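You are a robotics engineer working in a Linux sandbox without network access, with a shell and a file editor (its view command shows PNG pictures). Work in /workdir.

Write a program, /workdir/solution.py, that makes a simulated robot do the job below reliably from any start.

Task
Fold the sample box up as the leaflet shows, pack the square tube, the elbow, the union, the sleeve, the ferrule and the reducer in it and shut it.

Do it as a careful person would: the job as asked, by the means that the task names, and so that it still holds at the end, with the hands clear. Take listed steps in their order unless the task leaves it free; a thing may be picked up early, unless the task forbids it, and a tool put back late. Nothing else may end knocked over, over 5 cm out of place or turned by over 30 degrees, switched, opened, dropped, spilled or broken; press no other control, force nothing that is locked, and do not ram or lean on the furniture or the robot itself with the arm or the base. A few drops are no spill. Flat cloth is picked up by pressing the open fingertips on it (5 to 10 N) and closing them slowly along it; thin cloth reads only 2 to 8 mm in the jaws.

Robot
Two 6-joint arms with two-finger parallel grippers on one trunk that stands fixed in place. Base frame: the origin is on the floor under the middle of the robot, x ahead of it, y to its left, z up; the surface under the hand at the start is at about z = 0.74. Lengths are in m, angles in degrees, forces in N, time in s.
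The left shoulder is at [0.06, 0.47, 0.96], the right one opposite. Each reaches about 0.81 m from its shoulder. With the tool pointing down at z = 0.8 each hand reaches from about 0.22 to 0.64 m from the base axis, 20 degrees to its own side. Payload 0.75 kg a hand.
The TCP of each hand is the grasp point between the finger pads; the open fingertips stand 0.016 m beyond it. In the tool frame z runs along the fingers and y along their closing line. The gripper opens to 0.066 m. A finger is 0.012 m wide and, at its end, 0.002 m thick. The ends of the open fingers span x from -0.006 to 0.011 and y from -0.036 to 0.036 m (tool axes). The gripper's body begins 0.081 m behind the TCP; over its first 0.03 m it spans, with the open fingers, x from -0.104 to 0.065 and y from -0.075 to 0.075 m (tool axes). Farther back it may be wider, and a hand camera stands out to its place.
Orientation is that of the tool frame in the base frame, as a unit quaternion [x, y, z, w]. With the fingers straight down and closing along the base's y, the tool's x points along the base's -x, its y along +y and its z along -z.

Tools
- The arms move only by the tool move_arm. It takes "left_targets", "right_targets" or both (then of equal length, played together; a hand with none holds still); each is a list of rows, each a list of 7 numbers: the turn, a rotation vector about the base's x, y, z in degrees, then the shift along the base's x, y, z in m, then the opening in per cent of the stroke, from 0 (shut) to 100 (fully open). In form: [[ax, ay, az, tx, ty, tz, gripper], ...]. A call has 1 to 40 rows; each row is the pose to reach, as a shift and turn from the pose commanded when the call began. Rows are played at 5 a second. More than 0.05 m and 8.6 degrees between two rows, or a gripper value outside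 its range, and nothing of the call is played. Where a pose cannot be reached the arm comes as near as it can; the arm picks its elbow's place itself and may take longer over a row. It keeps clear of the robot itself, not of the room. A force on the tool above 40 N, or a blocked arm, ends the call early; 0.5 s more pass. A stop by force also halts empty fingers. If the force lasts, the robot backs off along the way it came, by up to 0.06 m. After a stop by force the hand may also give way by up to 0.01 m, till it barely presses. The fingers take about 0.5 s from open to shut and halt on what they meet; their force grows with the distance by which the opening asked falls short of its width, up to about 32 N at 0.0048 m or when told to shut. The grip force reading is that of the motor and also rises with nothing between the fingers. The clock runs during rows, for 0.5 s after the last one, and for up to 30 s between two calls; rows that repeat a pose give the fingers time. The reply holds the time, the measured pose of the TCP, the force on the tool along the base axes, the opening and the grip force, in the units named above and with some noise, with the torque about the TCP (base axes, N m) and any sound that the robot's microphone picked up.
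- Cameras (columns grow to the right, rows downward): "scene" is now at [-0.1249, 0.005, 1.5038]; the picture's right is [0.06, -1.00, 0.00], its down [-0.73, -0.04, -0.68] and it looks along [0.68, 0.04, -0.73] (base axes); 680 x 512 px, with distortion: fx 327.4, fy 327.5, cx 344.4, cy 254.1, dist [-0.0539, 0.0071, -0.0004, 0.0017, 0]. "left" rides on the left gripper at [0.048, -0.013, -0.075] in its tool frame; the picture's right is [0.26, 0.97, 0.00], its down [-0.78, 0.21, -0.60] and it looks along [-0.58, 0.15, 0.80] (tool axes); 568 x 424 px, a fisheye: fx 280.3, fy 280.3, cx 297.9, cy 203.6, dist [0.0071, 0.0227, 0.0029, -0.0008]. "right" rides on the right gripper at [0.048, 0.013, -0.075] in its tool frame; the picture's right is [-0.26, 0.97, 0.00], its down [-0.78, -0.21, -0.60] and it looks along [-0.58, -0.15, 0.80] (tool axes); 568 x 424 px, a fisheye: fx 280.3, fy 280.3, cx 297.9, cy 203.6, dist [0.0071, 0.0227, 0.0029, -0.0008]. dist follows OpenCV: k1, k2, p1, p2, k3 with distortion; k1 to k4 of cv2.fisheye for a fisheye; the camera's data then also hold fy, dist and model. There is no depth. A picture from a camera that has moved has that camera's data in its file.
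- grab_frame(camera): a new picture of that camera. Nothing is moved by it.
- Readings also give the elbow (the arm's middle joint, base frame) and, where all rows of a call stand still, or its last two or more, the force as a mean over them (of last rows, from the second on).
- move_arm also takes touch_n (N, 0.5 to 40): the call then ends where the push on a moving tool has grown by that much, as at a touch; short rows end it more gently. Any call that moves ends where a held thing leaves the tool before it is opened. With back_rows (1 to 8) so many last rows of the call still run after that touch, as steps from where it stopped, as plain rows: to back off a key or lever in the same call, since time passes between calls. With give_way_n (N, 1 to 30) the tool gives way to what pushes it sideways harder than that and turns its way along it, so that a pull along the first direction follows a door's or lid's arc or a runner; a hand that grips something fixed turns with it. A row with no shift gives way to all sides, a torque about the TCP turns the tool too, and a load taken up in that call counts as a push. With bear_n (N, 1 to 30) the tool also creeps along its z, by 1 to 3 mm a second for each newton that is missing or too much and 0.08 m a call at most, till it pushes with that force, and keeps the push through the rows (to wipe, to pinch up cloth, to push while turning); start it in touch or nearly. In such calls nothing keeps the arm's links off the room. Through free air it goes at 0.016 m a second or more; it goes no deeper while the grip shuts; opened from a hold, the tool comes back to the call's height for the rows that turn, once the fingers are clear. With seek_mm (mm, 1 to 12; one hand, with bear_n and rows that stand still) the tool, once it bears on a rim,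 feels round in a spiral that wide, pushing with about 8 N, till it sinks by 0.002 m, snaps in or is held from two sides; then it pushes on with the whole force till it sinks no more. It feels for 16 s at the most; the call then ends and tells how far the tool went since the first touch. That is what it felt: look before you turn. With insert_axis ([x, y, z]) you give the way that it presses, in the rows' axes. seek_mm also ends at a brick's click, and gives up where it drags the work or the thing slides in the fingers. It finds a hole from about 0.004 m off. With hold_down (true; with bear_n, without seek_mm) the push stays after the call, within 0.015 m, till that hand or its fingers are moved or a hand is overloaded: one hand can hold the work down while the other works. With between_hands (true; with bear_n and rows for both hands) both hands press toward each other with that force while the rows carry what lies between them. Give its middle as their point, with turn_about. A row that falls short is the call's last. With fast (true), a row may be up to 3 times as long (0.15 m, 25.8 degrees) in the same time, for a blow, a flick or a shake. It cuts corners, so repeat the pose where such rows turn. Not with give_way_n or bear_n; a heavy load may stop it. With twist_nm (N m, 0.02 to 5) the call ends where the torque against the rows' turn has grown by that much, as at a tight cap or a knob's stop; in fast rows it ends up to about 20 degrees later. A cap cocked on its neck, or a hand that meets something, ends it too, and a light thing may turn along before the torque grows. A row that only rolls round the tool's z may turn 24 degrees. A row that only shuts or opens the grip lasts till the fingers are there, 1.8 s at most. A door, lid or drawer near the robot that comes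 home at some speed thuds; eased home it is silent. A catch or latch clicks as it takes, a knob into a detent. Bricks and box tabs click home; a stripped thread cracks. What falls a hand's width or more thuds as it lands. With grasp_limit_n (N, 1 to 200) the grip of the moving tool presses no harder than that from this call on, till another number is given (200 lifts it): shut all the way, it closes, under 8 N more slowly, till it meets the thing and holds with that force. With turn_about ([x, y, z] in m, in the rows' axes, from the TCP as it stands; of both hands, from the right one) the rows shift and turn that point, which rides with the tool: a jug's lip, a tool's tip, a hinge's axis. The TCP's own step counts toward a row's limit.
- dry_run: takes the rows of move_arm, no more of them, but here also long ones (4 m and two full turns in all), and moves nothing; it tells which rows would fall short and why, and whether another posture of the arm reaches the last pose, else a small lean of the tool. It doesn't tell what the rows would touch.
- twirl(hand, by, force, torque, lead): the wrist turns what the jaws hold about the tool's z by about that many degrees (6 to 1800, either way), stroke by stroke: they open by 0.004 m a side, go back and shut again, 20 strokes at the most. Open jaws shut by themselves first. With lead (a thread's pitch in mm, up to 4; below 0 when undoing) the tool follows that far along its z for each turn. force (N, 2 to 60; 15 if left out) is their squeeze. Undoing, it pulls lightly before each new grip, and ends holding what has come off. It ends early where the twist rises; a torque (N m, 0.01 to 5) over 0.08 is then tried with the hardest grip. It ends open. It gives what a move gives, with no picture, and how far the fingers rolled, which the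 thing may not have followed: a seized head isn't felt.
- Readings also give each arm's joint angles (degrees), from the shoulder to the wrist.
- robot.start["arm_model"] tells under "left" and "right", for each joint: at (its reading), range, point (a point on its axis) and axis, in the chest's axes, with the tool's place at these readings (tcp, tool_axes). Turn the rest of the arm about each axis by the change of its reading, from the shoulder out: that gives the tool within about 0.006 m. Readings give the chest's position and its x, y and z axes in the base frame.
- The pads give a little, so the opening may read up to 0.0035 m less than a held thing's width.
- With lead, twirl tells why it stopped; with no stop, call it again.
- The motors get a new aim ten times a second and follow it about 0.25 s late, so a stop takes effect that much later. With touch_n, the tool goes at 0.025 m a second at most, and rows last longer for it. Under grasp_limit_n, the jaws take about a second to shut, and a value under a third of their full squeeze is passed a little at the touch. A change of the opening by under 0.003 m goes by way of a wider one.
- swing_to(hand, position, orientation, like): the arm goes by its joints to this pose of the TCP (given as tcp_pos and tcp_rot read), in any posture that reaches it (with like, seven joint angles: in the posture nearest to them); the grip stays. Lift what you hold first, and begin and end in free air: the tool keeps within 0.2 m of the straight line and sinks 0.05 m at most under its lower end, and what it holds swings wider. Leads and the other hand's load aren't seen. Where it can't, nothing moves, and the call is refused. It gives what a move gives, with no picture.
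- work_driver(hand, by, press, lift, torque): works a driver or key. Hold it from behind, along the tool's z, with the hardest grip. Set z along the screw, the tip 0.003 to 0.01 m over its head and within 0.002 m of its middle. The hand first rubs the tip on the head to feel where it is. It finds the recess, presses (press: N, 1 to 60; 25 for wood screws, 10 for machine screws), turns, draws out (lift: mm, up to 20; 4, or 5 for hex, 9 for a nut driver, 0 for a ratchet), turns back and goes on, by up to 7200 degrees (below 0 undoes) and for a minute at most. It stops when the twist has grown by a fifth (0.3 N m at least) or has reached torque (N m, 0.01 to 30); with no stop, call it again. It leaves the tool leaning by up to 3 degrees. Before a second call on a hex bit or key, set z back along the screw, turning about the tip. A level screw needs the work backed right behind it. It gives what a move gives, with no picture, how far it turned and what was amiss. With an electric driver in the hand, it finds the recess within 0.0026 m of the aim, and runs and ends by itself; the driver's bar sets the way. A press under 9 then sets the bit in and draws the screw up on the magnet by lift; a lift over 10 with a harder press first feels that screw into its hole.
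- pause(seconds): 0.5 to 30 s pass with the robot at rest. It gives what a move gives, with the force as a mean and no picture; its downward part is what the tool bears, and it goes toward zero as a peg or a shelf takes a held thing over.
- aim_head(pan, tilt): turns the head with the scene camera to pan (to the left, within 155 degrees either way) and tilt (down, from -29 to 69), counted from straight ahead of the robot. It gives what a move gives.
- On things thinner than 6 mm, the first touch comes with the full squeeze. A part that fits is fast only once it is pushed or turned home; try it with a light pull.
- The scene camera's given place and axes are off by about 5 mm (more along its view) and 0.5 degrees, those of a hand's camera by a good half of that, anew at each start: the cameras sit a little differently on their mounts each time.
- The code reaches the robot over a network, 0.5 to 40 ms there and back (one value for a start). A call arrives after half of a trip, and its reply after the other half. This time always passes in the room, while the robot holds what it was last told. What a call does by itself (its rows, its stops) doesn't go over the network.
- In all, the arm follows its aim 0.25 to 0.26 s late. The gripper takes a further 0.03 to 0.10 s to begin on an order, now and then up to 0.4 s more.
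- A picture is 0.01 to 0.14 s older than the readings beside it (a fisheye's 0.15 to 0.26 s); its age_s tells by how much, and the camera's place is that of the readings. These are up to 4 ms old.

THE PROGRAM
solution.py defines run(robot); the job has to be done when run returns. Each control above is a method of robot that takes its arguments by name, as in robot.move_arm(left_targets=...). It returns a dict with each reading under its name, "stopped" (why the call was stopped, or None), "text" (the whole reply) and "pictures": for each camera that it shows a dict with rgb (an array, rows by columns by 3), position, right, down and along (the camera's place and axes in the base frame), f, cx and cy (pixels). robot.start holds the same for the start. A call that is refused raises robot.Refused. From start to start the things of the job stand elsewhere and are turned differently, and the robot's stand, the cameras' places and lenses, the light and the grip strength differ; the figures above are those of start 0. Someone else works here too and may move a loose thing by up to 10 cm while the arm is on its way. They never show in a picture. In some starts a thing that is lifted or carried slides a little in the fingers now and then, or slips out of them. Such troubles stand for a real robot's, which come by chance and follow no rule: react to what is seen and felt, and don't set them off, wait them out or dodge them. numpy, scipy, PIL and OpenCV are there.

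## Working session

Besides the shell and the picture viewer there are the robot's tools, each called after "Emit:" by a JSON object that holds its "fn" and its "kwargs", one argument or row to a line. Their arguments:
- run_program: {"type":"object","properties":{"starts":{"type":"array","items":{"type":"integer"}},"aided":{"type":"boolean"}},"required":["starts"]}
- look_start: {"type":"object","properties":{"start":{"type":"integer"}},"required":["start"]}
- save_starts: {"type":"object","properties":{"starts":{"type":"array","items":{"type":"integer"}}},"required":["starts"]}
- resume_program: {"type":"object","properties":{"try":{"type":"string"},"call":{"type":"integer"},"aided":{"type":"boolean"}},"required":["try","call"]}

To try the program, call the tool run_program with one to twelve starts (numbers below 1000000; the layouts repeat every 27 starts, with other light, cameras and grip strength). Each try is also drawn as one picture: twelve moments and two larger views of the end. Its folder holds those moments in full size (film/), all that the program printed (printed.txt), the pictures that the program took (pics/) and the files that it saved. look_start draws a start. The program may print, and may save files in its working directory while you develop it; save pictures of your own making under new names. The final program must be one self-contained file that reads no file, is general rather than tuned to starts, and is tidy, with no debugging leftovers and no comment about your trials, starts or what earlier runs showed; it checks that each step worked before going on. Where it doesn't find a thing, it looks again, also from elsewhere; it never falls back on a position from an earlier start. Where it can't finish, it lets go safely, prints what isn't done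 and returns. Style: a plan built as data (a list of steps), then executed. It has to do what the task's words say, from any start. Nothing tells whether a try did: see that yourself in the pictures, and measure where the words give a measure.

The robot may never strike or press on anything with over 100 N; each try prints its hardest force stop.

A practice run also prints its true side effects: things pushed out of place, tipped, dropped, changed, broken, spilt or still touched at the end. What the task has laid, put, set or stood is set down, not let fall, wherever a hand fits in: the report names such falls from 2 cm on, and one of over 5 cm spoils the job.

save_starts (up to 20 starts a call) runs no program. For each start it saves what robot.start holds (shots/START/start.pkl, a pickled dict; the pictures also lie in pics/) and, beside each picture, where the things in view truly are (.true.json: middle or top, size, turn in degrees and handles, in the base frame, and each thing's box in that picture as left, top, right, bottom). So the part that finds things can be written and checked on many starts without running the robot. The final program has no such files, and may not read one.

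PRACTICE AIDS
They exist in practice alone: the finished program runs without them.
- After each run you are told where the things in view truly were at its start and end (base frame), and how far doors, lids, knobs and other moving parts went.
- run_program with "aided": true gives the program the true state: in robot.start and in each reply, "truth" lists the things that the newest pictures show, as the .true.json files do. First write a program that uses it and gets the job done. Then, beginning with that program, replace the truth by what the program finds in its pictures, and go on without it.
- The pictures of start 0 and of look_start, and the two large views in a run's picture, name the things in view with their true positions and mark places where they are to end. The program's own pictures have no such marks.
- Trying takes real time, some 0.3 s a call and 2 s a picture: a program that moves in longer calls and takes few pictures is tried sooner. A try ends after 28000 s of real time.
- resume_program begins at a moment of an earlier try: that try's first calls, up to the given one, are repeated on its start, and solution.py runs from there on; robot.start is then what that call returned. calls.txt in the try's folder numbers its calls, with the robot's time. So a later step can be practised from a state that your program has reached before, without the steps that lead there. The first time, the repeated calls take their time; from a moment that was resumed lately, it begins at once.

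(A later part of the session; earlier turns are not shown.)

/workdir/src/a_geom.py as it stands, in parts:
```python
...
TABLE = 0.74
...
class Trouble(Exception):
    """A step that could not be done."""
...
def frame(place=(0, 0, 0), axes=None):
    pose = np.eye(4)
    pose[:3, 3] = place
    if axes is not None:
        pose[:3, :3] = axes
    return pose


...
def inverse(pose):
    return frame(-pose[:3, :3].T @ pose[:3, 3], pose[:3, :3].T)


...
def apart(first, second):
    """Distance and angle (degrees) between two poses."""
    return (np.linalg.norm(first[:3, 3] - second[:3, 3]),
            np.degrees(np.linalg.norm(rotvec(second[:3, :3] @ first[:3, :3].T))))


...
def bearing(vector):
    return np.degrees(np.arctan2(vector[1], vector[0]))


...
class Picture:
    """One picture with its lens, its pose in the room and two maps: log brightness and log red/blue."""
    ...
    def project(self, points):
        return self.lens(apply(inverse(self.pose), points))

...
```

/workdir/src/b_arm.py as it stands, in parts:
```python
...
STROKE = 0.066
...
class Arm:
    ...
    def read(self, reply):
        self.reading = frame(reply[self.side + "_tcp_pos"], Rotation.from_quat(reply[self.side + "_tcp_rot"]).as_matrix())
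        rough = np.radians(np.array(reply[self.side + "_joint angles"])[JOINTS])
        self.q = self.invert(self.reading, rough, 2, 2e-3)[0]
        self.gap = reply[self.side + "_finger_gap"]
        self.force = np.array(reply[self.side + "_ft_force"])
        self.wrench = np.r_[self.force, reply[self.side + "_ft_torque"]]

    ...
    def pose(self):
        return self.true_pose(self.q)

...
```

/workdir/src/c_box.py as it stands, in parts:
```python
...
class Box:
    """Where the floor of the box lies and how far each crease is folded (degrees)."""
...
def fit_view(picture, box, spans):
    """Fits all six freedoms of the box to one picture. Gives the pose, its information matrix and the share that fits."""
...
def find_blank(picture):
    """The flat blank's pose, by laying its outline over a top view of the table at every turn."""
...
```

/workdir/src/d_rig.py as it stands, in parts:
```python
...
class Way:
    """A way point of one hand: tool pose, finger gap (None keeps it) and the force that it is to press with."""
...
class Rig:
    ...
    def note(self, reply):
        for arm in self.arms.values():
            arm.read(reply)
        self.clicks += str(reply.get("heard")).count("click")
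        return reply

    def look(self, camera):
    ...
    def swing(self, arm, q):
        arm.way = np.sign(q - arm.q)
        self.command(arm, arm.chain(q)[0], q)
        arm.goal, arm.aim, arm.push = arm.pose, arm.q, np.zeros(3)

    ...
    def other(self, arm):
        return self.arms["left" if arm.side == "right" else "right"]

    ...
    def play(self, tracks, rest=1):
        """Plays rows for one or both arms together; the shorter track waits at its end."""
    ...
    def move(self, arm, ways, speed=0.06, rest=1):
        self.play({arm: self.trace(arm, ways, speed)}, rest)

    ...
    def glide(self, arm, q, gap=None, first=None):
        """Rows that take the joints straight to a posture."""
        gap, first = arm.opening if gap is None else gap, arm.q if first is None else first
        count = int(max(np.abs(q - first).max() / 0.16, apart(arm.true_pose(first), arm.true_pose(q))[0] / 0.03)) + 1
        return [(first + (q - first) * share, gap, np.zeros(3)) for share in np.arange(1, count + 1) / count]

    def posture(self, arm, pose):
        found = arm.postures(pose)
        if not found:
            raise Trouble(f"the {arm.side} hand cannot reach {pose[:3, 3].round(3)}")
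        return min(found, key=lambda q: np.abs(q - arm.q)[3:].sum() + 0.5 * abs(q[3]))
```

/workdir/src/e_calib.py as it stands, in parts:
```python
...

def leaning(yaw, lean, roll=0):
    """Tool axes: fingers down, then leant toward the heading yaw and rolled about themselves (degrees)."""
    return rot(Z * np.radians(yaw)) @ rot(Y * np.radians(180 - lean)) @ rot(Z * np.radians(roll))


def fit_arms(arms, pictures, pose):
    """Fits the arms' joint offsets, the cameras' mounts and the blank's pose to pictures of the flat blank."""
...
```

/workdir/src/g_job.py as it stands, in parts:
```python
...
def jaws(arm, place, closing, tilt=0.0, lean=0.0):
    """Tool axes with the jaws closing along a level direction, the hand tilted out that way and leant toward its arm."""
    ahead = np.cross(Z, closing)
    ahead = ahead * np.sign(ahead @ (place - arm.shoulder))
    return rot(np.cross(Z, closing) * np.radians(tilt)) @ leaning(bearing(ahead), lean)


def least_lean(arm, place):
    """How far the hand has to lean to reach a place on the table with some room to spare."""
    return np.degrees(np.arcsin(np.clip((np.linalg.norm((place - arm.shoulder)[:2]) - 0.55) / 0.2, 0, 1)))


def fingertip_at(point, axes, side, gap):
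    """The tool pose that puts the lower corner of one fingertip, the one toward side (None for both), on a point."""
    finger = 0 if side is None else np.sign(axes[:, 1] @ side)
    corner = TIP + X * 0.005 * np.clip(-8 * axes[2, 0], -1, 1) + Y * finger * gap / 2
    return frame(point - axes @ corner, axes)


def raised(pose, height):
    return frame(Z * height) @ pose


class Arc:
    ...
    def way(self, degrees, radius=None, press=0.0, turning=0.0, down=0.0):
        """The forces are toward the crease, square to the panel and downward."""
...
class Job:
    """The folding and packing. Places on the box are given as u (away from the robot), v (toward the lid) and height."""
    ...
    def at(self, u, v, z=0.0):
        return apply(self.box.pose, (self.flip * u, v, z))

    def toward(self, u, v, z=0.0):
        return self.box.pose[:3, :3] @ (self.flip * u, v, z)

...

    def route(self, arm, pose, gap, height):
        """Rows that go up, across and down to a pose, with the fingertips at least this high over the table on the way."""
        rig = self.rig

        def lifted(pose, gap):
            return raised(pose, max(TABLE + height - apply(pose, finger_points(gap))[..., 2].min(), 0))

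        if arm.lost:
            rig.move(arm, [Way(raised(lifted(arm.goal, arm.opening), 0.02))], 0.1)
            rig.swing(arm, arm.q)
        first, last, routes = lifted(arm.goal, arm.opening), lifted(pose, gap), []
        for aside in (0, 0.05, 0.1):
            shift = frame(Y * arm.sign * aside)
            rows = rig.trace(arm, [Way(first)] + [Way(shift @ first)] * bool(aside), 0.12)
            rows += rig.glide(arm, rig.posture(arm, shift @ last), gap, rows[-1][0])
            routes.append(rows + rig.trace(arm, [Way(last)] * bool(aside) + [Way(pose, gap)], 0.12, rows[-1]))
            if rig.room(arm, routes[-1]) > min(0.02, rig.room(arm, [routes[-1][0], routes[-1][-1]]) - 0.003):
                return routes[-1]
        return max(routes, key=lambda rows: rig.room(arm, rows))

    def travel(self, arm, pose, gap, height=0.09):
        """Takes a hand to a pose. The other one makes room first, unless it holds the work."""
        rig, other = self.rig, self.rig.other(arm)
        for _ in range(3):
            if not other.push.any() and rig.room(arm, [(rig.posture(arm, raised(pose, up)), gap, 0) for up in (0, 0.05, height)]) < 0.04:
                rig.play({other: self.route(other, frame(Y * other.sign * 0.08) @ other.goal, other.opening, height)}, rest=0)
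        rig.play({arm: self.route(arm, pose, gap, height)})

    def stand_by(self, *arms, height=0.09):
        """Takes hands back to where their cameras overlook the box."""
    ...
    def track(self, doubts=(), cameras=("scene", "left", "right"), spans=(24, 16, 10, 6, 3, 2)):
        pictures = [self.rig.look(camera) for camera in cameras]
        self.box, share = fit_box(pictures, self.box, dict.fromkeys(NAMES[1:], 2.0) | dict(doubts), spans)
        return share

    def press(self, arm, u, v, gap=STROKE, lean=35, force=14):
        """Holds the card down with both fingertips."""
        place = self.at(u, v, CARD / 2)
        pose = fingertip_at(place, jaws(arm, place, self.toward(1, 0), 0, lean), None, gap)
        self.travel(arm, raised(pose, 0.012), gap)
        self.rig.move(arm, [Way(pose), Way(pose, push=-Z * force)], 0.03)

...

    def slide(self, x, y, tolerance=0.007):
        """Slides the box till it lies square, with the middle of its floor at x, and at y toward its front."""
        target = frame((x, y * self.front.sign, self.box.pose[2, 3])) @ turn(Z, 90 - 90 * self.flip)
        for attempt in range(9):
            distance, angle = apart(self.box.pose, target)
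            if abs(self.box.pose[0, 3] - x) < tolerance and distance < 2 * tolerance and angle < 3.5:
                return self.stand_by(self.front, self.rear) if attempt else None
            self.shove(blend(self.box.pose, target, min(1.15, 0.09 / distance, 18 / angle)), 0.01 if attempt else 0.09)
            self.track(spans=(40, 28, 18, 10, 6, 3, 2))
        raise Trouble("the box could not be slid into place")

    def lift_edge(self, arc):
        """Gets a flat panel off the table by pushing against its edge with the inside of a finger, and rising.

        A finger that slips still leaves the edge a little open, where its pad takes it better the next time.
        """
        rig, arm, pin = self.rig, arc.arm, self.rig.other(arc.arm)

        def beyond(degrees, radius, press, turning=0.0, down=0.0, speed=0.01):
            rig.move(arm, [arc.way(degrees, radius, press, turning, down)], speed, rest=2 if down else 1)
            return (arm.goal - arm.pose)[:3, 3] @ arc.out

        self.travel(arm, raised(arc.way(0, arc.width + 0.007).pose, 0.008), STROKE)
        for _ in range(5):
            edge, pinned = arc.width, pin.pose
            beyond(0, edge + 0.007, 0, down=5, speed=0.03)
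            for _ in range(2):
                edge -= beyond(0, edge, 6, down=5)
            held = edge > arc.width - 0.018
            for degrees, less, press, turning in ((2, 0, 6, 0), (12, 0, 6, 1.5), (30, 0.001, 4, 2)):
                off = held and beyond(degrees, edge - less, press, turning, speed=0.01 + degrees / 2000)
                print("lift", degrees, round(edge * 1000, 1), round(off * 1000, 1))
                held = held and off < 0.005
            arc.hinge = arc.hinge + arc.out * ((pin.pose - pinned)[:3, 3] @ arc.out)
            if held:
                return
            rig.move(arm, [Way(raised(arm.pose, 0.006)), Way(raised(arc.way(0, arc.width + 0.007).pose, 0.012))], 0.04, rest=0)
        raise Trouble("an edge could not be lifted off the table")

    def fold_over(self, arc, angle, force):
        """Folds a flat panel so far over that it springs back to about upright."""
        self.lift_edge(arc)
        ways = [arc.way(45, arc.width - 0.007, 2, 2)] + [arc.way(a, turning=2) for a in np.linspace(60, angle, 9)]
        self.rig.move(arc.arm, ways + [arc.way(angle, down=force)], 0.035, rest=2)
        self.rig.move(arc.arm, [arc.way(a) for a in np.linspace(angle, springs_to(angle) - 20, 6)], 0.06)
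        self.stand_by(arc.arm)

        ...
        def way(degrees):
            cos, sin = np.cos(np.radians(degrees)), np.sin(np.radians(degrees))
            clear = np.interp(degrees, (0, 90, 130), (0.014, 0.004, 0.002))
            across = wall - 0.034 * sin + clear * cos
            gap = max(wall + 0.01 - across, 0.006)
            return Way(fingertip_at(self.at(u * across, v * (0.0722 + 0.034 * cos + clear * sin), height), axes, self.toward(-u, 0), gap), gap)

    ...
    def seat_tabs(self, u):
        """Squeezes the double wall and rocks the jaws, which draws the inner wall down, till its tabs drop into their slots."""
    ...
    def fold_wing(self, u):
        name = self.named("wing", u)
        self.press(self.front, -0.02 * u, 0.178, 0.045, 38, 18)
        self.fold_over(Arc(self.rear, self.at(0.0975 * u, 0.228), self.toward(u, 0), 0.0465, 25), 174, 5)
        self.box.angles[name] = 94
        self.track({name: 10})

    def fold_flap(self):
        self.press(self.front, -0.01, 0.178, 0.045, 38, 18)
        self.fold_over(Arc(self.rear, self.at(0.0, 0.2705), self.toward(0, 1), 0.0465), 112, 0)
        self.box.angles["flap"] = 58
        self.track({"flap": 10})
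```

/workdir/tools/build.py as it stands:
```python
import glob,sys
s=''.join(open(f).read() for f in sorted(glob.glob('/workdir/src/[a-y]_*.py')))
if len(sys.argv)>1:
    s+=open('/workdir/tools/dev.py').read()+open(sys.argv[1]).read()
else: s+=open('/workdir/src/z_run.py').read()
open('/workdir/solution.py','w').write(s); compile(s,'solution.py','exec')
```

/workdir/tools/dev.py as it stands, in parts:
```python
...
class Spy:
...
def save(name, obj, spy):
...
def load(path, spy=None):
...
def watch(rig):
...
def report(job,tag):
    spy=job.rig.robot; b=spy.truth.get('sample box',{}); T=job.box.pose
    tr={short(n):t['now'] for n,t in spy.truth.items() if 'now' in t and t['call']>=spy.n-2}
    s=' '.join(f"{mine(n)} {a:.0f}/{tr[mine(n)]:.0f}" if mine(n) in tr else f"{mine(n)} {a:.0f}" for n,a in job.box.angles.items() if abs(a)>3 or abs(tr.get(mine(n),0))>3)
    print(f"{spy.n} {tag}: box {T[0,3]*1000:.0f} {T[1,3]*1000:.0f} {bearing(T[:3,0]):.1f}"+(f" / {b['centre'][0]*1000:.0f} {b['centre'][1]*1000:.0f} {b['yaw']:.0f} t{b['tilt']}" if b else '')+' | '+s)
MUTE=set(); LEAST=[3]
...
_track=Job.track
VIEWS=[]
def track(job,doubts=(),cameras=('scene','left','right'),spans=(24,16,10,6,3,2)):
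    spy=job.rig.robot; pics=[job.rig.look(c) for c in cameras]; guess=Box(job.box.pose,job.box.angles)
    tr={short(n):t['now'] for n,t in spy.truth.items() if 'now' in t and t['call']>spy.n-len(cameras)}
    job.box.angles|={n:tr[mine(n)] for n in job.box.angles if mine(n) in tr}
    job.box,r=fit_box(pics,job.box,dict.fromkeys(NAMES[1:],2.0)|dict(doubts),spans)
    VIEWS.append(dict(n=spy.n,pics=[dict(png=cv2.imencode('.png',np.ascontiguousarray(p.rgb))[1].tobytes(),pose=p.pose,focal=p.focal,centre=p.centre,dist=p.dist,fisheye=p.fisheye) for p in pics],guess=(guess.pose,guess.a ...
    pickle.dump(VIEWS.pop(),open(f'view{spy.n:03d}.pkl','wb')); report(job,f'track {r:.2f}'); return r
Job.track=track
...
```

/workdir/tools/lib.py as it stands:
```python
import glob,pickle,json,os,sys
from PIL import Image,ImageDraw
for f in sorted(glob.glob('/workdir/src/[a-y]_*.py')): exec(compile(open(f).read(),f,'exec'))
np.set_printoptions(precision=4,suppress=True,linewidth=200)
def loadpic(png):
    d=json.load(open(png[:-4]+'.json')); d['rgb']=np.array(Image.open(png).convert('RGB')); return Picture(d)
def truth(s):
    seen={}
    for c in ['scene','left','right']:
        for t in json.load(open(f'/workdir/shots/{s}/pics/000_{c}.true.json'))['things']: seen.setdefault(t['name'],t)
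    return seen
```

Emit:
{"fn": "resume_program", "kwargs": {
  "try": "runs/041_start12",
  "call": 226,
  "aided": true
}}

```text
start 12: the program ran to its end; ended at 541 s after 167 calls; force stops 0; side effects: sample box lid is still touched; picture: runs/046_start12/film.png
truly, at the start (base frame, m): sample box middle [0.409, 0.037, 0.741], turned -180.0 degrees; square tube middle [0.642, 0.426, 0.75], turned 44.0 degrees; sample box inside top [0.409, 0.036, 0.742], turned -180.0 degrees; elbow middle [0.422, 0.386, 0.752], turned -74.0 degrees; union middle [0.674, 0.343, 0.755], turned -92.0 degrees; sleeve middle [0.631, -0.371, 0.75], turned 3.0 degrees; ferrule middle [0.408, -0.326, 0.751], turned -142.0 degrees; reducer middle [0.309, -0.344, 0.755], turned -159.0 degrees; sample box inner wall middle [0.408, 0.198, 0.741], turned to -0.0 degrees (shut 90.0, open 0.0); sample box wall top middle [0.408, 0.169, 0.741], turned to -0.0 degrees (shut 90.0, open 0.0); sample box front wall middle [0.408, 0.139, 0.741], turned to -0.0 degrees (shut 90.0, open 0.0); sample box right lid wing middle [0.292, -0.167, 0.741], turned to 0.0 degrees (shut 90.0, open 0.0); sample box right front ear middle [0.281, 0.138, 0.741], turned to -0.0 degrees (shut 90.0, open 0.0); sample box right back ear middle [0.282, -0.064, 0.741], turned to 0.0 degrees (shut 90.0, open 0.0); sample box lid middle [0.41, -0.162, 0.741], turned to 0.0 degrees (shut 90.0, open 0.0); sample box back wall middle [0.41, -0.064, 0.741], turned to -0.0 degrees (shut 90.0, open 0.0)
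truly, at the end (base frame, m): sample box middle [0.395, 0.074, 0.741], turned 174.0 degrees; square tube middle [0.642, 0.426, 0.75], turned 44.0 degrees; sample box inside top [0.394, 0.072, 0.742], turned 174.0 degrees; elbow middle [0.422, 0.386, 0.752], turned -74.0 degrees; union middle [0.674, 0.343, 0.755], turned -92.0 degrees; sleeve middle [0.631, -0.371, 0.75], turned 3.0 degrees; ferrule middle [0.405, -0.343, 0.751], turned -129.0 degrees; reducer middle [0.309, -0.344, 0.755], turned -159.0 degrees; sample box left lid wing middle [0.492, -0.14, 0.742], turned to 3.9 degrees (shut 90.0, open 0.0); sample box lid middle [0.375, -0.125, 0.741], turned to 0.2 degrees (shut 90.0, open 0.0); sample box back wall middle [0.384, -0.028, 0.741], turned to -0.2 degrees (shut 90.0, open 0.0); sample box right back ear middle [0.315, 0.009, 0.768], turned to 90.9 degrees (shut 90.0, open 0.0); sample box right lid wing middle [0.256, -0.117, 0.741], turned to 0.2 degrees (shut 90.0, open 0.0); sample box left back ear middle [0.459, -0.005, 0.768], turned to 90.7 degrees (shut 90.0, open 0.0); sample box lid flap middle [0.365, -0.219, 0.741], turned to 0.4 degrees (shut 90.0, open 0.0); sample box right side middle [0.294, 0.084, 0.768], turned to 89.4 degrees (shut 90.0, open 0.0)
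truly, parts that move: sample box inner wall turns from 90 (shut) to 0 (open) degrees: -0 at the start, -0 to 104.2 on the way, 104.2 at the end; sample box wall top turns from 90 (shut) to 0 (open) degrees: -0 at the start, -0 to 73.8 on the way, 73.8 at the end; sample box front wall turns from 90 (shut) to 0 (open) degrees: -0 at the start, -0 to 89.6 on the way, 89.6 at the end; sample box right lid wing turns from 90 (shut) to 0 (open) degrees: 0 at the start, 0 to 0.2 on the way, 0.2 at the end; sample box right front ear turns from 90 (shut) to 0 (open) degrees: -0 at the start, -0 to 89.6 on the way, 89.6 at the end; sample box right back ear turns from 90 (shut) to 0 (open) degrees: 0 at the start, 0 to 91.1 on the way, 90.9 at the end; sample box lid turns from 90 (shut) to 0 (open) degrees: 0 at the start, 0 to 0.2 on the way, 0.2 at the end; sample box back wall turns from 90 (shut) to 0 (open) degrees: -0 at the start, -0.2 to -0 on the way, -0.2 at the end
6 0 0 3 : -1.2 43.6,-0.6 41.9,-0.7 | 3.3,4.9 | 8.7,9.5 <1.2>
6 0 0 2 : -1.5 45.2,-1.1 44.5,-0.8 | 3.1,3.6 | 5.4,9.7 <1.5>
6 0 0 4 : -1.4 44.0,-0.6 43.2,-0.2 | 0.2,3.5 | 0.8,8.8 <13.4>
6 0 0 6 : -1.1 43.2,0.5 41.8,1.0 | 0.7,5.2 | 1.8,11.4 <12.4>
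4 0 0 3 : -1.5 45.2,-0.2 44.9,0.1 | 3.8,2.8 | 8.9,8.3 <1.4>
4 0 0 2 : -1.6 45.5,-0.9 45.4,-0.7 | 2.1,5.5 | 7.5,7.4 <1.4>
4 0 0 4 : -1.6 44.8,-0.5 44.3,0.7 | -0.4,4.0 | 0.8,9.7 <14.2>
4 0 0 6 : -1.5 44.8,1.8 43.8,1.6 | 11.5,3.9 | 17.5,7.8 <1.6>
10 0 0 3 : -1.2 45.5,-0.5 45.3,-0.4 | 3.7,3.0 | 8.4,10.4 <1.1>
10 0 0 2 : -1.6 45.4,-0.9 45.1,-0.9 | 0.6,4.9 | 5.6,10.3 <1.9>
6 12 0 3 : -1.4 45.5,-1.0 45.4,-0.8 | 3.5,1.7 | 8.0,7.2 <0.3>
6 12 0 6 : -1.4 44.8,1.6 44.6,1.2 | 10.3,4.4 | 17.1,7.7 <1.7>
6 0 15 3 : -1.3 46.7,-0.1 46.6,1.0 | 4.7,3.5 | 9.7,6.5 <1.8>
6 0 15 6 : -1.5 45.0,5.5 44.8,5.0 | -0.2,6.3 | 1.0,12.1 <17.5>
6 0 -15 3 : -1.5 46.5,0.3 46.4,0.5 | -0.2,4.3 | 0.8,9.1 <14.6>
6 0 -15 6 : -1.5 45.5,3.4 45.5,3.5 | 0.1,6.3 | 1.2,11.9 <17.8>
16 0 0 3 : -1.4 44.1,-0.8 43.5,0.3 | 0.0,4.4 | 1.3,10.7 <17.4>
6 0 0 3 : -1.5 45.2,0.6 45.0,1.4 | -0.4,3.8 | 1.0,9.8 <15.9>
6 0 0 1.2 : -1.5 45.5,-1.2 45.3,-1.2 | -0.5,2.9 | 5.3,8.9 <5.6>
6 0 0 3 : -1.4 45.0,0.1 44.8,0.5 | -0.1,3.8 | 1.4,11.0 <17.4>
```

```bash
cd /workdir && python3 - <<'E'
p='src/g_job.py'; s=open(p).read()
a=s.index('    def lift_edge('); b=s.index('    def fold_over(')
s=s[:a]+'''    def lift_edge(self, arc):
        """Gets a flat panel off the table by pushing against its edge with the inside of a finger, and rising.

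        A finger that slips still leaves the edge a little open, where its pad takes it better the next time.
        """
        rig, arm, pin = self.rig, arc.arm, self.rig.other(arc.arm)

        def beyond(ways, speed=0.01, rest=1):
            rig.move(arm, ways, speed, rest)
            return (arm.goal - arm.pose)[:3, 3] @ arc.out

        self.travel(arm, raised(arc.way(0, arc.width + 0.008).pose, 0.008), STROKE)
        for force in (4.5, 4.5, 5.5, 4, 5, 6, 4, 5):
            edge, pinned = arc.width, pin.pose
            rig.move(arm, [arc.way(0, edge + 0.008, down=5)], 0.03)
            for _ in range(2):
                edge -= beyond([arc.way(0, edge, force + 1.5, down=5)], rest=2)
            held = (edge > arc.width - 0.018
                    and beyond([arc.way(0, edge, force + 0.5, down=2.5), arc.way(0, edge, force), arc.way(2, edge, force)]) < 0.004
                    and beyond([arc.way(10, edge, force + 1, 1)]) < 0.005
                    and beyond([arc.way(20, edge, 5, 2), arc.way(30, edge - 0.001, 4, 2)], 0.025) < 0.005)
            print("lift", force, round(edge * 1000, 1), held)
            arc.hinge = arc.hinge + arc.out * ((pin.pose - pinned)[:3, 3] @ arc.out)
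            if held:
                return
            rig.move(arm, [Way(raised(arm.pose, 0.008)), Way(raised(arc.way(0, arc.width + 0.008).pose, 0.012))], 0.04, rest=0)
        raise Trouble("an edge could not be lifted off the table")

'''+s[b:]
open(p,'w').write(s)
E
cat > exp/e6.py <<'E'
def run(robot):
    spy=Spy(robot); job=load('/workdir/runs/044_start12/w1.pkl',spy); watch(job.rig)
    job.fold_wing(-1); job.stand_by(job.front); job.track(); save('w2',job,spy)
    job.fold_flap(); job.stand_by(job.front); job.track(); save('w3',job,spy)
E
python3 tools/build.py exp/e6.py
```

```text
(no output)
```

Emit:
{"fn": "resume_program", "kwargs": {
  "try": "runs/044_start12",
  "call": 259,
  "aided": true
}}

```text
start 12: the program crashed; ended at 394 s after 6 calls; force stops 0; side effects: sample box lid is still touched; picture: runs/047_start12/film.png
truly, at the start (base frame, m): sample box middle [0.409, 0.037, 0.741], turned -180.0 degrees; square tube middle [0.642, 0.426, 0.75], turned 44.0 degrees; sample box inside top [0.409, 0.036, 0.742], turned -180.0 degrees; elbow middle [0.422, 0.386, 0.752], turned -74.0 degrees; union middle [0.674, 0.343, 0.755], turned -92.0 degrees; sleeve middle [0.631, -0.371, 0.75], turned 3.0 degrees; ferrule middle [0.408, -0.326, 0.751], turned -142.0 degrees; reducer middle [0.309, -0.344, 0.755], turned -159.0 degrees; sample box inner wall middle [0.408, 0.198, 0.741], turned to -0.0 degrees (shut 90.0, open 0.0); sample box wall top middle [0.408, 0.169, 0.741], turned to -0.0 degrees (shut 90.0, open 0.0); sample box front wall middle [0.408, 0.139, 0.741], turned to -0.0 degrees (shut 90.0, open 0.0); sample box right lid wing middle [0.292, -0.167, 0.741], turned to 0.0 degrees (shut 90.0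, open 0.0); sample box right front ear middle [0.281, 0.138, 0.741], turned to -0.0 degrees (shut 90.0, open 0.0); sample box right back ear middle [0.282, -0.064, 0.741], turned to 0.0 degrees (shut 90.0, open 0.0); sample box lid middle [0.41, -0.162, 0.741], turned to 0.0 degrees (shut 90.0, open 0.0); sample box back wall middle [0.41, -0.064, 0.741], turned to -0.0 degrees (shut 90.0, open 0.0)
truly, at the end (base frame, m): sample box middle [0.393, 0.086, 0.741], turned 176.0 degrees; square tube middle [0.642, 0.426, 0.75], turned 44.0 degrees; sample box inside top [0.393, 0.085, 0.742], turned 176.0 degrees; elbow middle [0.422, 0.386, 0.752], turned -74.0 degrees; union middle [0.674, 0.343, 0.755], turned -92.0 degrees; sleeve middle [0.631, -0.371, 0.75], turned 3.0 degrees; ferrule middle [0.405, -0.343, 0.751], turned -129.0 degrees; reducer middle [0.309, -0.344, 0.755], turned -159.0 degrees; sample box right lid wing middle [0.261, -0.109, 0.741], turned to 0.2 degrees (shut 90.0, open 0.0); sample box lid middle [0.379, -0.114, 0.741], turned to 0.1 degrees (shut 90.0, open 0.0); sample box back wall middle [0.386, -0.016, 0.741], turned to -0.1 degrees (shut 90.0, open 0.0); sample box left lid wing middle [0.497, -0.125, 0.742], turned to 1.8 degrees (shut 90.0, open 0.0); sample box left back ear middle [0.461, 0.009, 0.768], turned to 90.8 degrees (shut 90.0, open 0.0); sample box lid flap middle [0.373, -0.207, 0.741], turned to 0.4 degrees (shut 90.0, open 0.0); sample box right back ear middle [0.315, 0.019, 0.768], turned to 91.0 degrees (shut 90.0, open 0.0); sample box left side middle [0.494, 0.079, 0.768], turned to 88.6 degrees (shut 90.0, open 0.0)
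truly, parts that move: sample box inner wall turns from 90 (shut) to 0 (open) degrees: -0 at the start, -0 to 104.2 on the way, 101.5 at the end; sample box wall top turns from 90 (shut) to 0 (open) degrees: -0 at the start, -0 to 74.4 on the way, 74.4 at the end; sample box front wall turns from 90 (shut) to 0 (open) degrees: -0 at the start, -0 to 89.6 on the way, 89.5 at the end; sample box right lid wing turns from 90 (shut) to 0 (open) degrees: 0 at the start, 0 to 0.2 on the way, 0.2 at the end; sample box right front ear turns from 90 (shut) to 0 (open) degrees: -0 at the start, -0 to 89.6 on the way, 89.6 at the end; sample box right back ear turns from 90 (shut) to 0 (open) degrees: 0 at the start, 0 to 91.1 on the way, 91 at the end; sample box lid turns from 90 (shut) to 0 (open) degrees: 0 at the start, 0 to 0.2 on the way, 0.1 at the end; sample box back wall turns from 90 (shut) to 0 (open) degrees: -0 at the start, -0.1 to -0 on the way, -0.1 at the end
   ! 264 right ['plate 0.011'] ['fold_over', 'lift_edge', 'travel']
   ! 265 right ['plate 0.004'] ['fold_over', 'lift_edge', 'move']
   new 265 {'right hand out of reach, approached as far as the arm can': "row 2 (row 2: the arm would meet the robot's body; short by 0.008 m and 0.0 degrees)"}
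  [265 move_arm] right hand out of reach, approached as far as the arm can: row 2 (row 2: the arm would meet the robot's body; short by 0.008 m and 0.0 degrees)
Traceback (most recent call last):
  File "solution.py", line 1174, in run
    job.fold_wing(-1); job.stand_by(job.front); job.track(); save('w2',job,spy)
    ~~~~~~~~~~~~~^^^^
  File "solution.py", line 1053, in fold_wing
    self.fold_over(Arc(self.rear, self.at(0.0975 * u, 0.228), self.toward(u, 0), 0.0465, 25), 174, 5)
    ~~~~~~~~~~~~~~^^^^^^^^^^^^^^^^^^^^^^^^^^^^^^^^^^^^^^^^^^^^^^^^^^^^^^^^^^^^^^^^^^^^^^^^^^^^^^^^^^^
  File "solution.py", line 949, in fold_over
    self.lift_edge(arc)
    ~~~~~~~~~~~~~~^^^^^
  File "solution.py", line 933, in lift_edge
    rig.move(arm, [arc.way(0, edge + 0.008, down=5)], 0.03)
    ~~~~~~~~^^^^^^^^^^^^^^^^^^^^^^^^^^^^^^^^^^^^^^^^^^^^^^^
  File "solution.py", line 656, in move
    self.play({arm: self.trace(arm, ways, speed)}, rest)
    ~~~~~~~~~^^^^^^^^^^^^^^^^^^^^^^^^^^^^^^^^^^^^^^^^^^^
  File "solution.py", line 1143, in checked
    return play(self,tracks,rest,**k)
  File "solution.py", line 624, in play
    orders = orders[self.send(orders):]
                    ~~~~~~~~~^^^^^^^^
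  File "solution.py", line 652, in send
    raise Halted(stop if reply["stopped"] else "a pose was out of reach")
<run_path>.Halted: a pose was out of reach
```

```bash
cd /workdir && python3 - <<'E'
p='src/g_job.py'; s=open(p).read()
s=s.replace('''    def slide(self, x, y, tolerance=0.007):
        """Slides the box till it lies square, with the middle of its floor at x, and at y toward its front."""''','''    def slide(self, x, y, v=0.0, tolerance=0.007):
        """Slides the box till it lies square, its middle line at x (checked at v) and its floor at y toward its front."""''')
s=s.replace("if abs(self.box.pose[0, 3] - x) < tolerance and distance < 2 * tolerance and angle < 3.5:","if abs(self.at(0, v)[0] - x) < tolerance and distance < 2 * tolerance and angle < 3.5:")
s=s.replace("self.press(self.front, -0.02 * u, 0.178, 0.045, 38, 18)","self.press(self.front, -0.015 * u - 0.005, 0.175, 0.045, 38, 18)")
s=s.replace("self.press(self.front, -0.01, 0.178, 0.045, 38, 18)","self.press(self.front, -0.01, 0.175, 0.02, 38, 18)")
open(p,'w').write(s)
E
cat > exp/e6.py <<'E'
def run(robot):
    spy=Spy(robot); job=load('/workdir/runs/041_start12/s.pkl',spy); watch(job.rig); MUTE.update({'Rbe','Lbe','r','Rside','Lside','Rfe','Lfe','l'})
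    arm=job.front; place=job.at(.03,-.0724,.014)
    job.travel(arm,fingertip_at(place,jaws(arm,place,job.toward(0,-1),3),None,0),.045); job.rig.clicks=0
    job.seat_tabs(.03); job.stand_by(arm); job.track()
    job.fold_wing(1); job.stand_by(job.front); job.track(); save('w1',job,spy)
    job.slide(.458,.11,.228)
    job.fold_wing(-1); job.stand_by(job.front); job.track(); save('w2',job,spy)
    job.slide(.41,.1,.228)
    job.fold_flap(); job.stand_by(job.front); job.track(); save('w3',job,spy)
E
python3 tools/build.py exp/e6.py
```

```text
(no output)
```

Emit:
{"fn": "resume_program", "kwargs": {
  "try": "runs/041_start12",
  "call": 226,
  "aided": true
}}

```text
start 12: the program crashed; ended at 493 s after 93 calls; force stops 0; side effects: sample box lid is still touched; sample box flap is still touched; picture: runs/048_start12/film.png
truly, at the start (base frame, m): sample box middle [0.409, 0.037, 0.741], turned -180.0 degrees; square tube middle [0.642, 0.426, 0.75], turned 44.0 degrees; sample box inside top [0.409, 0.036, 0.742], turned -180.0 degrees; elbow middle [0.422, 0.386, 0.752], turned -74.0 degrees; union middle [0.674, 0.343, 0.755], turned -92.0 degrees; sleeve middle [0.631, -0.371, 0.75], turned 3.0 degrees; ferrule middle [0.408, -0.326, 0.751], turned -142.0 degrees; reducer middle [0.309, -0.344, 0.755], turned -159.0 degrees; sample box inner wall middle [0.408, 0.198, 0.741], turned to -0.0 degrees (shut 90.0, open 0.0); sample box wall top middle [0.408, 0.169, 0.741], turned to -0.0 degrees (shut 90.0, open 0.0); sample box front wall middle [0.408, 0.139, 0.741], turned to -0.0 degrees (shut 90.0, open 0.0); sample box right lid wing middle [0.292, -0.167, 0.741], turned to 0.0 degrees (shut 90.0, open 0.0); sample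 box right front ear middle [0.281, 0.138, 0.741], turned to -0.0 degrees (shut 90.0, open 0.0); sample box right back ear middle [0.282, -0.064, 0.741], turned to 0.0 degrees (shut 90.0, open 0.0); sample box lid middle [0.41, -0.162, 0.741], turned to 0.0 degrees (shut 90.0, open 0.0); sample box back wall middle [0.41, -0.064, 0.741], turned to -0.0 degrees (shut 90.0, open 0.0)
truly, at the end (base frame, m): sample box middle [0.414, 0.106, 0.741], turned 179.0 degrees; square tube middle [0.642, 0.426, 0.75], turned 44.0 degrees; sample box inside top [0.414, 0.105, 0.742], turned 179.0 degrees; elbow middle [0.422, 0.386, 0.752], turned -74.0 degrees; union middle [0.674, 0.343, 0.755], turned -92.0 degrees; sleeve middle [0.631, -0.371, 0.75], turned 3.0 degrees; ferrule middle [0.405, -0.343, 0.751], turned -129.0 degrees; reducer middle [0.309, -0.344, 0.755], turned -159.0 degrees; sample box lid flap middle [0.41, -0.185, 0.751], turned to 25.4 degrees (shut 90.0, open 0.0); sample box lid middle [0.412, -0.094, 0.741], turned to 0.1 degrees (shut 90.0, open 0.0); sample box back wall middle [0.413, 0.004, 0.741], turned to -0.1 degrees (shut 90.0, open 0.0); sample box right lid wing middle [0.315, -0.096, 0.762], turned to 91.6 degrees (shut 90.0, open 0.0); sample box left lid wing middle [0.509, -0.099, 0.762], turned to 91.1 degrees (shut 90.0, open 0.0); sample box right back ear middle [0.341, 0.035, 0.768], turned to 90.6 degrees (shut 90.0, open 0.0); sample box left back ear middle [0.486, 0.033, 0.768], turned to 90.4 degrees (shut 90.0, open 0.0); sample box right side middle [0.313, 0.108, 0.768], turned to 89.2 degrees (shut 90.0, open 0.0)
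truly, parts that move: sample box inner wall turns from 90 (shut) to 0 (open) degrees: -0 at the start, -0 to 104.2 on the way, 89.4 at the end; sample box wall top turns from 90 (shut) to 0 (open) degrees: -0 at the start, -0 to 89.9 on the way, 89.9 at the end; sample box front wall turns from 90 (shut) to 0 (open) degrees: -0 at the start, -0 to 90.4 on the way, 89.5 at the end; sample box right lid wing turns from 90 (shut) to 0 (open) degrees: 0 at the start, 0 to 172 on the way, 91.6 at the end; sample box right front ear turns from 90 (shut) to 0 (open) degrees: -0 at the start, -0 to 90 on the way, 89.6 at the end; sample box right back ear turns from 90 (shut) to 0 (open) degrees: 0 at the start, 0 to 91.1 on the way, 90.6 at the end; sample box lid turns from 90 (shut) to 0 (open) degrees: 0 at the start, -0.7 to 0.2 on the way, 0.1 at the end; sample box back wall turns from 90 (shut) to 0 (open) degrees: -0 at the start, -0.2 to -0 on the way, -0.1 at the end
front 90 inner 90
240 track 0.89: box 394 76 -179.9 / 396 74 180 t0 | front 91/90 top 88/90 inner 89/90 Rside 90 Rfe 87/90 Rbe 91/91 Lside 90 Lfe 88 Lbe 89
lift 4.5 40.2 False
lift 4.5 42.2 True
263 track 0.89: box 395 78 177.9 / 396 76 177 t0 | front 92 top 89 inner 91 Rside 90/89 Rfe 88 Rbe 91/91 Lside 91/89 Lfe 88 Lbe 90/91 Lwing 93/91
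267 track 0.90: box 393 86 177.6 / 395 85 177 t0 | front 91/90 top 93/90 inner 93/89 Rside 90/89 Rfe 87/90 Rbe 91 Lside 91 Lfe 87 Lbe 90 Lwing 91/91
== saved w1 after call 267 t=394.6
273 track 0.90: box 465 110 178.1 / 467 107 178 t0 | front 90/90 top 89/90 inner 89/89 Rside 89 Rfe 91/90 Rbe 91 Lside 90/89 Lfe 87 Lbe 90 Lwing 91/91
lift 4.5 46.3 False
lift 4.5 47.7 True
297 track 0.87: box 460 119 -179.6 / 462 117 180 t0 | front 91 top 90 inner 91 Rside 90 Rfe 91 Rbe 91/91 Rwing 92/92 Lside 89/89 Lfe 87 Lbe 90/90 Lwing 92/91
301 track 0.88: box 455 126 179.9 / 457 124 179 t0 | front 91/90 top 93/90 inner 93/89 Rside 90/89 Rfe 87/90 Rbe 91 Rwing 93/92 Lside 90/89 Lfe 87 Lbe 90 Lwing 91
== saved w2 after call 301 t=456.1
307 track 0.88: box 414 101 179.7 / 416 99 179 t0 | front 90/90 top 89/90 inner 89/89 Rside 89/89 Rfe 91/90 Rbe 90 Rwing 92/92 Lside 91 Lfe 85 Lbe 90 Lwing 92/91
lift 4.5 41.1 True
   ! 320 right ['hands 0.000'] ['fold_flap', 'fold_over', 'move']
Traceback (most recent call last):
  File "solution.py", line 1181, in run
    job.fold_flap(); job.stand_by(job.front); job.track(); save('w3',job,spy)
    ~~~~~~~~~~~~~^^
  File "solution.py", line 1059, in fold_flap
    self.fold_over(Arc(self.rear, self.at(0.0, 0.2705), self.toward(0, 1), 0.0465), 112, 0)
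    ~~~~~~~~~~~~~~^^^^^^^^^^^^^^^^^^^^^^^^^^^^^^^^^^^^^^^^^^^^^^^^^^^^^^^^^^^^^^^^^^^^^^^^^
  File "solution.py", line 951, in fold_over
    self.rig.move(arc.arm, ways + [arc.way(angle, down=force)], 0.035, rest=2)
    ~~~~~~~~~~~~~^^^^^^^^^^^^^^^^^^^^^^^^^^^^^^^^^^^^^^^^^^^^^^^^^^^^^^^^^^^^^
  File "solution.py", line 656, in move
    self.play({arm: self.trace(arm, ways, speed)}, rest)
    ~~~~~~~~~^^^^^^^^^^^^^^^^^^^^^^^^^^^^^^^^^^^^^^^^^^^
  File "solution.py", line 1143, in checked
    return play(self,tracks,rest,**k)
  File "solution.py", line 616, in play
    raise Trouble("the hands would meet")
<run_path>.Trouble: the hands would meet
```

```bash
cd /workdir && cat > /tmp/p.py <<'E'
exec(open('/workdir/tools/lib.py').read())
for s in (0,12,10):
    t=truth(s)
    for n,v in t.items():
        if 'sample box' not in n: print(s,json.dumps({k:x for k,x in v.items()}))
E
python3 /tmp/p.py | cut -c1-330
cat > /tmp/p2.py <<'E'
exec(open('/workdir/tools/lib.py').read())
names=['square tube','elbow','union','sleeve','ferrule','reducer']
o=Image.new('RGB',(14*120,6*120))
for j,s in enumerate(range(0,27,2)):
    p=loadpic(f'/workdir/shots/{s}/pics/000_scene.png'); t=truth(s)
    for i,n in enumerate(names):
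        if n in t:
            u,v=p.project(np.array(t[n]['centre']))
            o.paste(Image.fromarray(p.rgb).crop((int(u)-20,int(v)-20,int(u)+20,int(v)+20)).resize((120,120),Image.BICUBIC),(j*120,i*120))
o.save('/tmp/m.png')
E
python3 /tmp/p2.py
```

```text
0 {"name": "square tube", "centre": [0.364, 0.471, 0.75], "size": [0.08, 0.02, 0.02], "yaw": 99.0, "tilt": 0, "foot_top_z": [0.74, 0.76], "box": [177, 297, 209, 310]}
0 {"name": "elbow", "centre": [0.533, 0.265, 0.752], "size": [0.059, 0.059, 0.031], "yaw": -130.0, "tilt": 7, "foot_top_z": [0.731, 0.773], "box": [265, 256, 289, 268]}
0 {"name": "union", "centre": [0.372, 0.302, 0.755], "size": [0.044, 0.035, 0.03], "yaw": 70.0, "tilt": 0, "foot_top_z": [0.74, 0.77], "box": [243, 298, 261, 310]}
0 {"name": "sleeve", "centre": [0.295, -0.196, 0.75], "size": [0.033, 0.033, 0.02], "yaw": 131.0, "tilt": 0, "foot_top_z": [0.74, 0.76], "box": [427, 333, 442, 348]}
0 {"name": "ferrule", "centre": [0.484, -0.36, 0.751], "size": [0.05, 0.05, 0.022], "yaw": -45.0, "tilt": 0, "foot_top_z": [0.74, 0.762], "box": [473, 279, 491, 294]}
0 {"name": "reducer", "centre": [0.404, -0.33, 0.755], "size": [0.042, 0.042, 0.03], "yaw": 157.0, "tilt": 0, "foot_top_z": [0.74, 0.77], "box": [470, 299, 486, 315]}
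12 {"name": "square tube", "centre": [0.642, 0.426, 0.75], "size": [0.08, 0.02, 0.02], "yaw": 44.0, "tilt": 0, "foot_top_z": [0.74, 0.76], "box": [215, 247, 235, 268]}
12 {"name": "elbow", "centre": [0.422, 0.386, 0.752], "size": [0.059, 0.059, 0.031], "yaw": -74.0, "tilt": 7, "foot_top_z": [0.731, 0.773], "box": [200, 304, 224, 327]}
12 {"name": "union", "centre": [0.674, 0.343, 0.755], "size": [0.044, 0.035, 0.03], "yaw": -92.0, "tilt": 0, "foot_top_z": [0.74, 0.77], "box": [250, 244, 259, 256]}
12 {"name": "sleeve", "centre": [0.631, -0.371, 0.75], "size": [0.033, 0.033, 0.02], "yaw": 3.0, "tilt": 0, "foot_top_z": [0.74, 0.76], "box": [493, 268, 506, 281]}
12 {"name": "ferrule", "centre": [0.408, -0.326, 0.751], "size": [0.05, 0.05, 0.022], "yaw": -142.0, "tilt": 0, "foot_top_z": [0.74, 0.762], "box": [489, 333, 510, 351]}
12 {"name": "reducer", "centre": [0.309, -0.344, 0.755], "size": [0.042, 0.042, 0.03], "yaw": -159.0, "tilt": 0, "foot_top_z": [0.74, 0.77], "box": [507, 368, 529, 390]}
10 {"name": "square tube", "centre": [0.338, 0.325, 0.75], "size": [0.08, 0.02, 0.02], "yaw": -141.0, "tilt": 0, "foot_top_z": [0.74, 0.76], "box": [221, 276, 240, 302]}
10 {"name": "elbow", "centre": [0.563, 0.3, 0.752], "size": [0.059, 0.059, 0.031], "yaw": -120.0, "tilt": 7, "foot_top_z": [0.731, 0.773], "box": [243, 223, 267, 235]}
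10 {"name": "union", "centre": [0.638, -0.095, 0.755], "size": [0.044, 0.035, 0.03], "yaw": 57.0, "tilt": 0, "foot_top_z": [0.74, 0.77], "box": [368, 209, 382, 221]}
10 {"name": "sleeve", "centre": [0.312, -0.533, 0.75], "size": [0.033, 0.033, 0.02], "yaw": -92.0, "tilt": 0, "foot_top_z": [0.74, 0.76], "box": [531, 295, 547, 308]}
10 {"name": "ferrule", "centre": [0.474, -0.352, 0.751], "size": [0.05, 0.05, 0.022], "yaw": 138.0, "tilt": 0, "foot_top_z": [0.74, 0.762], "box": [452, 250, 469, 263]}
10 {"name": "reducer", "centre": [0.349, -0.43, 0.755], "size": [0.042, 0.042, 0.03], "yaw": 151.0, "tilt": 0, "foot_top_z": [0.74, 0.77], "box": [490, 282, 506, 298]}
```

View /tmp/m.png

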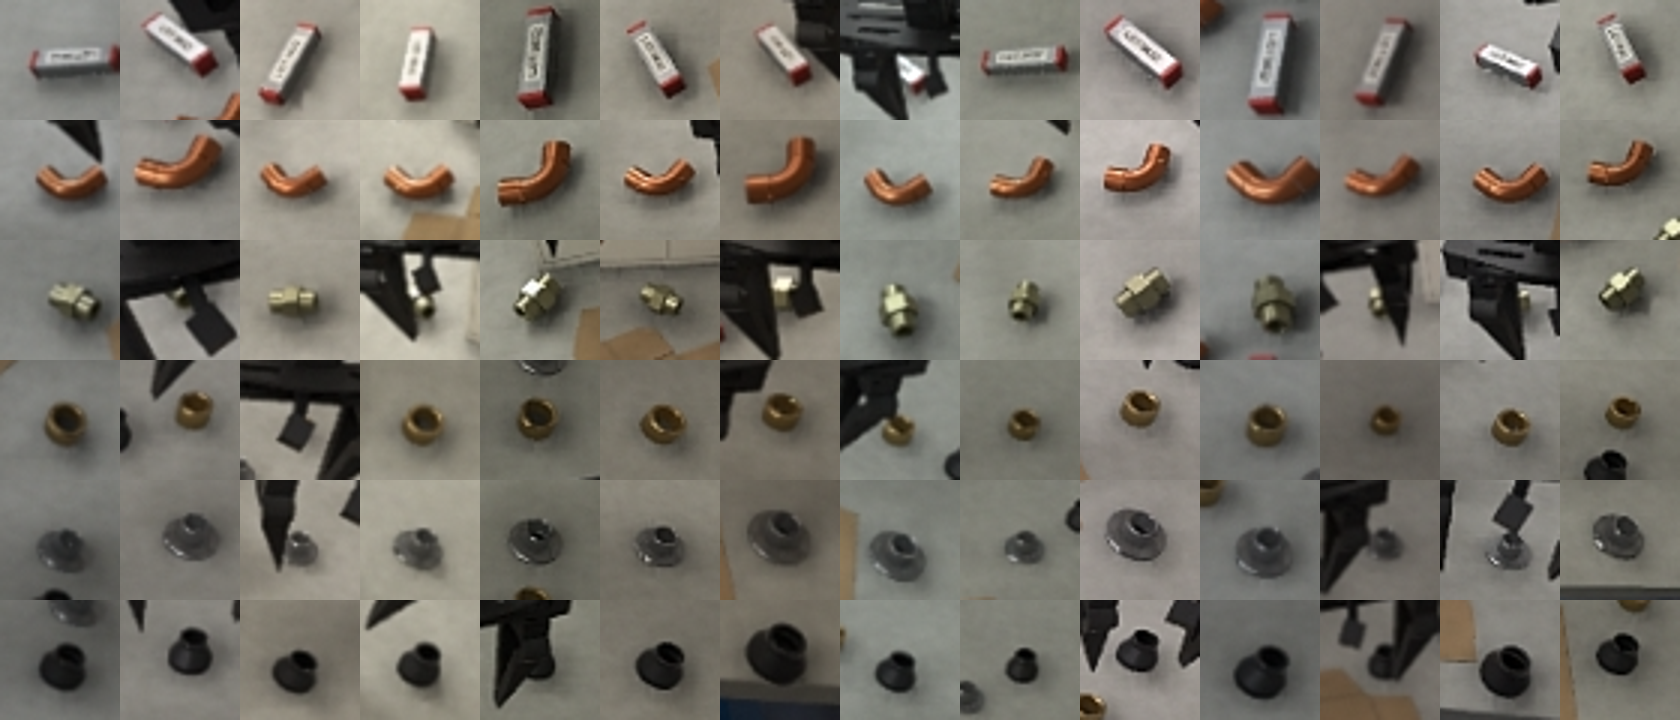

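```bash
cd /workdir && python3 - <<'E'
p='src/g_job.py'; s=open(p).read()
s=s.replace('''    def route(self, arm, pose, gap, height):''','''    def park(self):
        """Takes both hands out of the head camera's view of the table."""
        self.rig.play({arm: self.route(arm, frame((0.3, 0.46 * arm.sign, 1.05), leaning(0, 0)), STROKE, 0.24)
                       for arm in self.rig.arms.values()}, rest=2)

    def calibrate(self):
        """Finds the flat blank and uses it as the pattern by which arms and cameras are calibrated."""
        rig = self.rig
        for arm in rig.arms.values():
            rig.swing(arm, rig.posture(arm, frame((0.3, 0.46 * arm.sign, 1.05), leaning(0, 0))))
        rig.note(rig.robot.aim_head(pan=0, tilt=55))
        rig.scene_error = np.eye(4)
        pose = find_blank(rig.look("scene"))
        if pose is None:
            raise Trouble("the flat box was not found")
        pictures = {side: [] for side in rig.arms}
        for x, y, z, yaw, lean, roll in VIEWS:
            rig.play({arm: rig.glide(arm, rig.posture(arm, frame((x, y * arm.sign + pose[1, 3] / 2, z),
                                                                 leaning(yaw * arm.sign, lean, roll * arm.sign))))
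                      for arm in rig.arms.values()}, rest=2)
            for side in rig.arms:
                pictures[side].append(rig.look(side))
        self.park()
        scene = rig.look("scene")
        again = find_blank(scene)
        if again is None or apart(pose, again)[0] > 0.008 or apart(pose, again)[1] > 4:
            raise Trouble("the flat box was moved")
        pose, counts = fit_arms(rig.arms, pictures, pose)
        seen, _, share = fit_view(scene, Box(pose), (6, 4, 3, 2, 2))
        print("calibrated", counts, round(share, 2))
        if min(counts.values()) < 4 or share < 0.6:
            raise Trouble("the arms could not be calibrated")
        rig.scene_error, self.box = pose @ inverse(seen), Box(pose)
        self.flip = 1 if pose[1, 1] > 0 else -1
        self.front, self.rear = (rig.arms[side] for side in ("right", "left")[::self.flip])

    def route(self, arm, pose, gap, height):''')
open(p,'w').write(s)
p='src/e_calib.py'; s=open(p).read()
s=s.replace('''def leaning(''','''# The left hand's views of the blank (x, y, z, yaw, lean, roll); the right hand mirrors them.
VIEWS = [(0.30, 0.19, 0.93, 0, 0, 0), (0.30, 0.15, 0.86, -45, 5, 0), (0.42, 0.2, 0.88, -90, 10, 0), (0.45, 0.15, 0.85, -70, 25, 30),
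         (0.32, 0.14, 0.85, 0, 20, 40), (0.27, 0.2, 0.85, -45, 5, -10), (0.37, 0.22, 0.83, -70, 20, 0)]


def leaning(''',1)
open(p,'w').write(s)
p='tools/dev.py'; s=open(p).read()
s=s.replace("VIEWS=[]\n","").replace("VIEWS.append(dict(n=spy.n,","V=(dict(n=spy.n,").replace("pickle.dump(VIEWS.pop(),","pickle.dump(V,")
s+='''
def pack_pic(p): return dict(png=cv2.imencode('.png',np.ascontiguousarray(p.rgb))[1].tobytes(),pose=p.pose,focal=p.focal,centre=p.centre,dist=p.dist,fisheye=p.fisheye)
'''
open(p,'w').write(s)
E
cat >> tools/lib.py <<'E'
def unpack_pic(d):
    rgb=cv2.imdecode(np.frombuffer(d['png'],np.uint8),1); P=d['pose']
    p=Picture(dict(rgb=rgb,right=P[:3,0],down=P[:3,1],along=P[:3,2],position=P[:3,3],f=d['focal'][0],fy=d['focal'][1],cx=d['centre'][0],cy=d['centre'][1],dist=d['dist'],model='fisheye' if d['fisheye'] else None))
    dark = p.light < np.percentile(p.light, 90) - 0.95
    dark &= p.warmth < np.median(p.warmth[dark]) + 0.3
    p.hidden = cv2.dilate(cv2.morphologyEx(dark.astype(np.float32), cv2.MORPH_OPEN, np.ones((4, 4))), np.ones((5, 5)))
    return p
E
cat > exp/e8.py <<'E'
def run(robot):
    spy=Spy(robot); job=Job(spy); rig=job.rig; watch(rig); rng=np.random.default_rng(int(robot.start['left_tcp_pos'][0]*1e4))
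    job.calibrate(); report(job,'cal'); print({s:np.degrees(a.offsets).round(1).tolist() for s,a in rig.arms.items()})
    save('cal',job,spy)
    D=dict(scene=pack_pic(rig.look('scene')),box=job.box.pose,close=[],truth=dict(spy.truth))
    for names in (('square tube','sleeve'),('elbow','ferrule'),('union','reducer')):
        for k,h in enumerate((.075,.05)):
            for n in names:
                if n not in spy.truth: print('unseen',n); continue
                c=np.array(spy.truth[n]['centre']); arm=rig.arms['left' if c[1]>0 else 'right']
                p=np.r_[c[:2]+rng.normal(0,.006,2),TABLE+h]
                pose=fingertip_at(p,leaning(bearing(p-arm.shoulder),least_lean(arm,p),rng.uniform(-60,60)),None,0)
                try: rig.play({arm:job.route(arm,pose,STROKE,.05 if k else .09)},rest=2)
                except Trouble as e: print(n,e); continue
                pic=rig.look(arm.side); D['close'].append(dict(name=n,pic=pack_pic(pic),hand=arm.pose,truth=dict(spy.truth)))
        job.park()
    pickle.dump(D,open('parts.pkl','wb'))
E
python3 tools/build.py exp/e8.py
```

```text
(no output)
```

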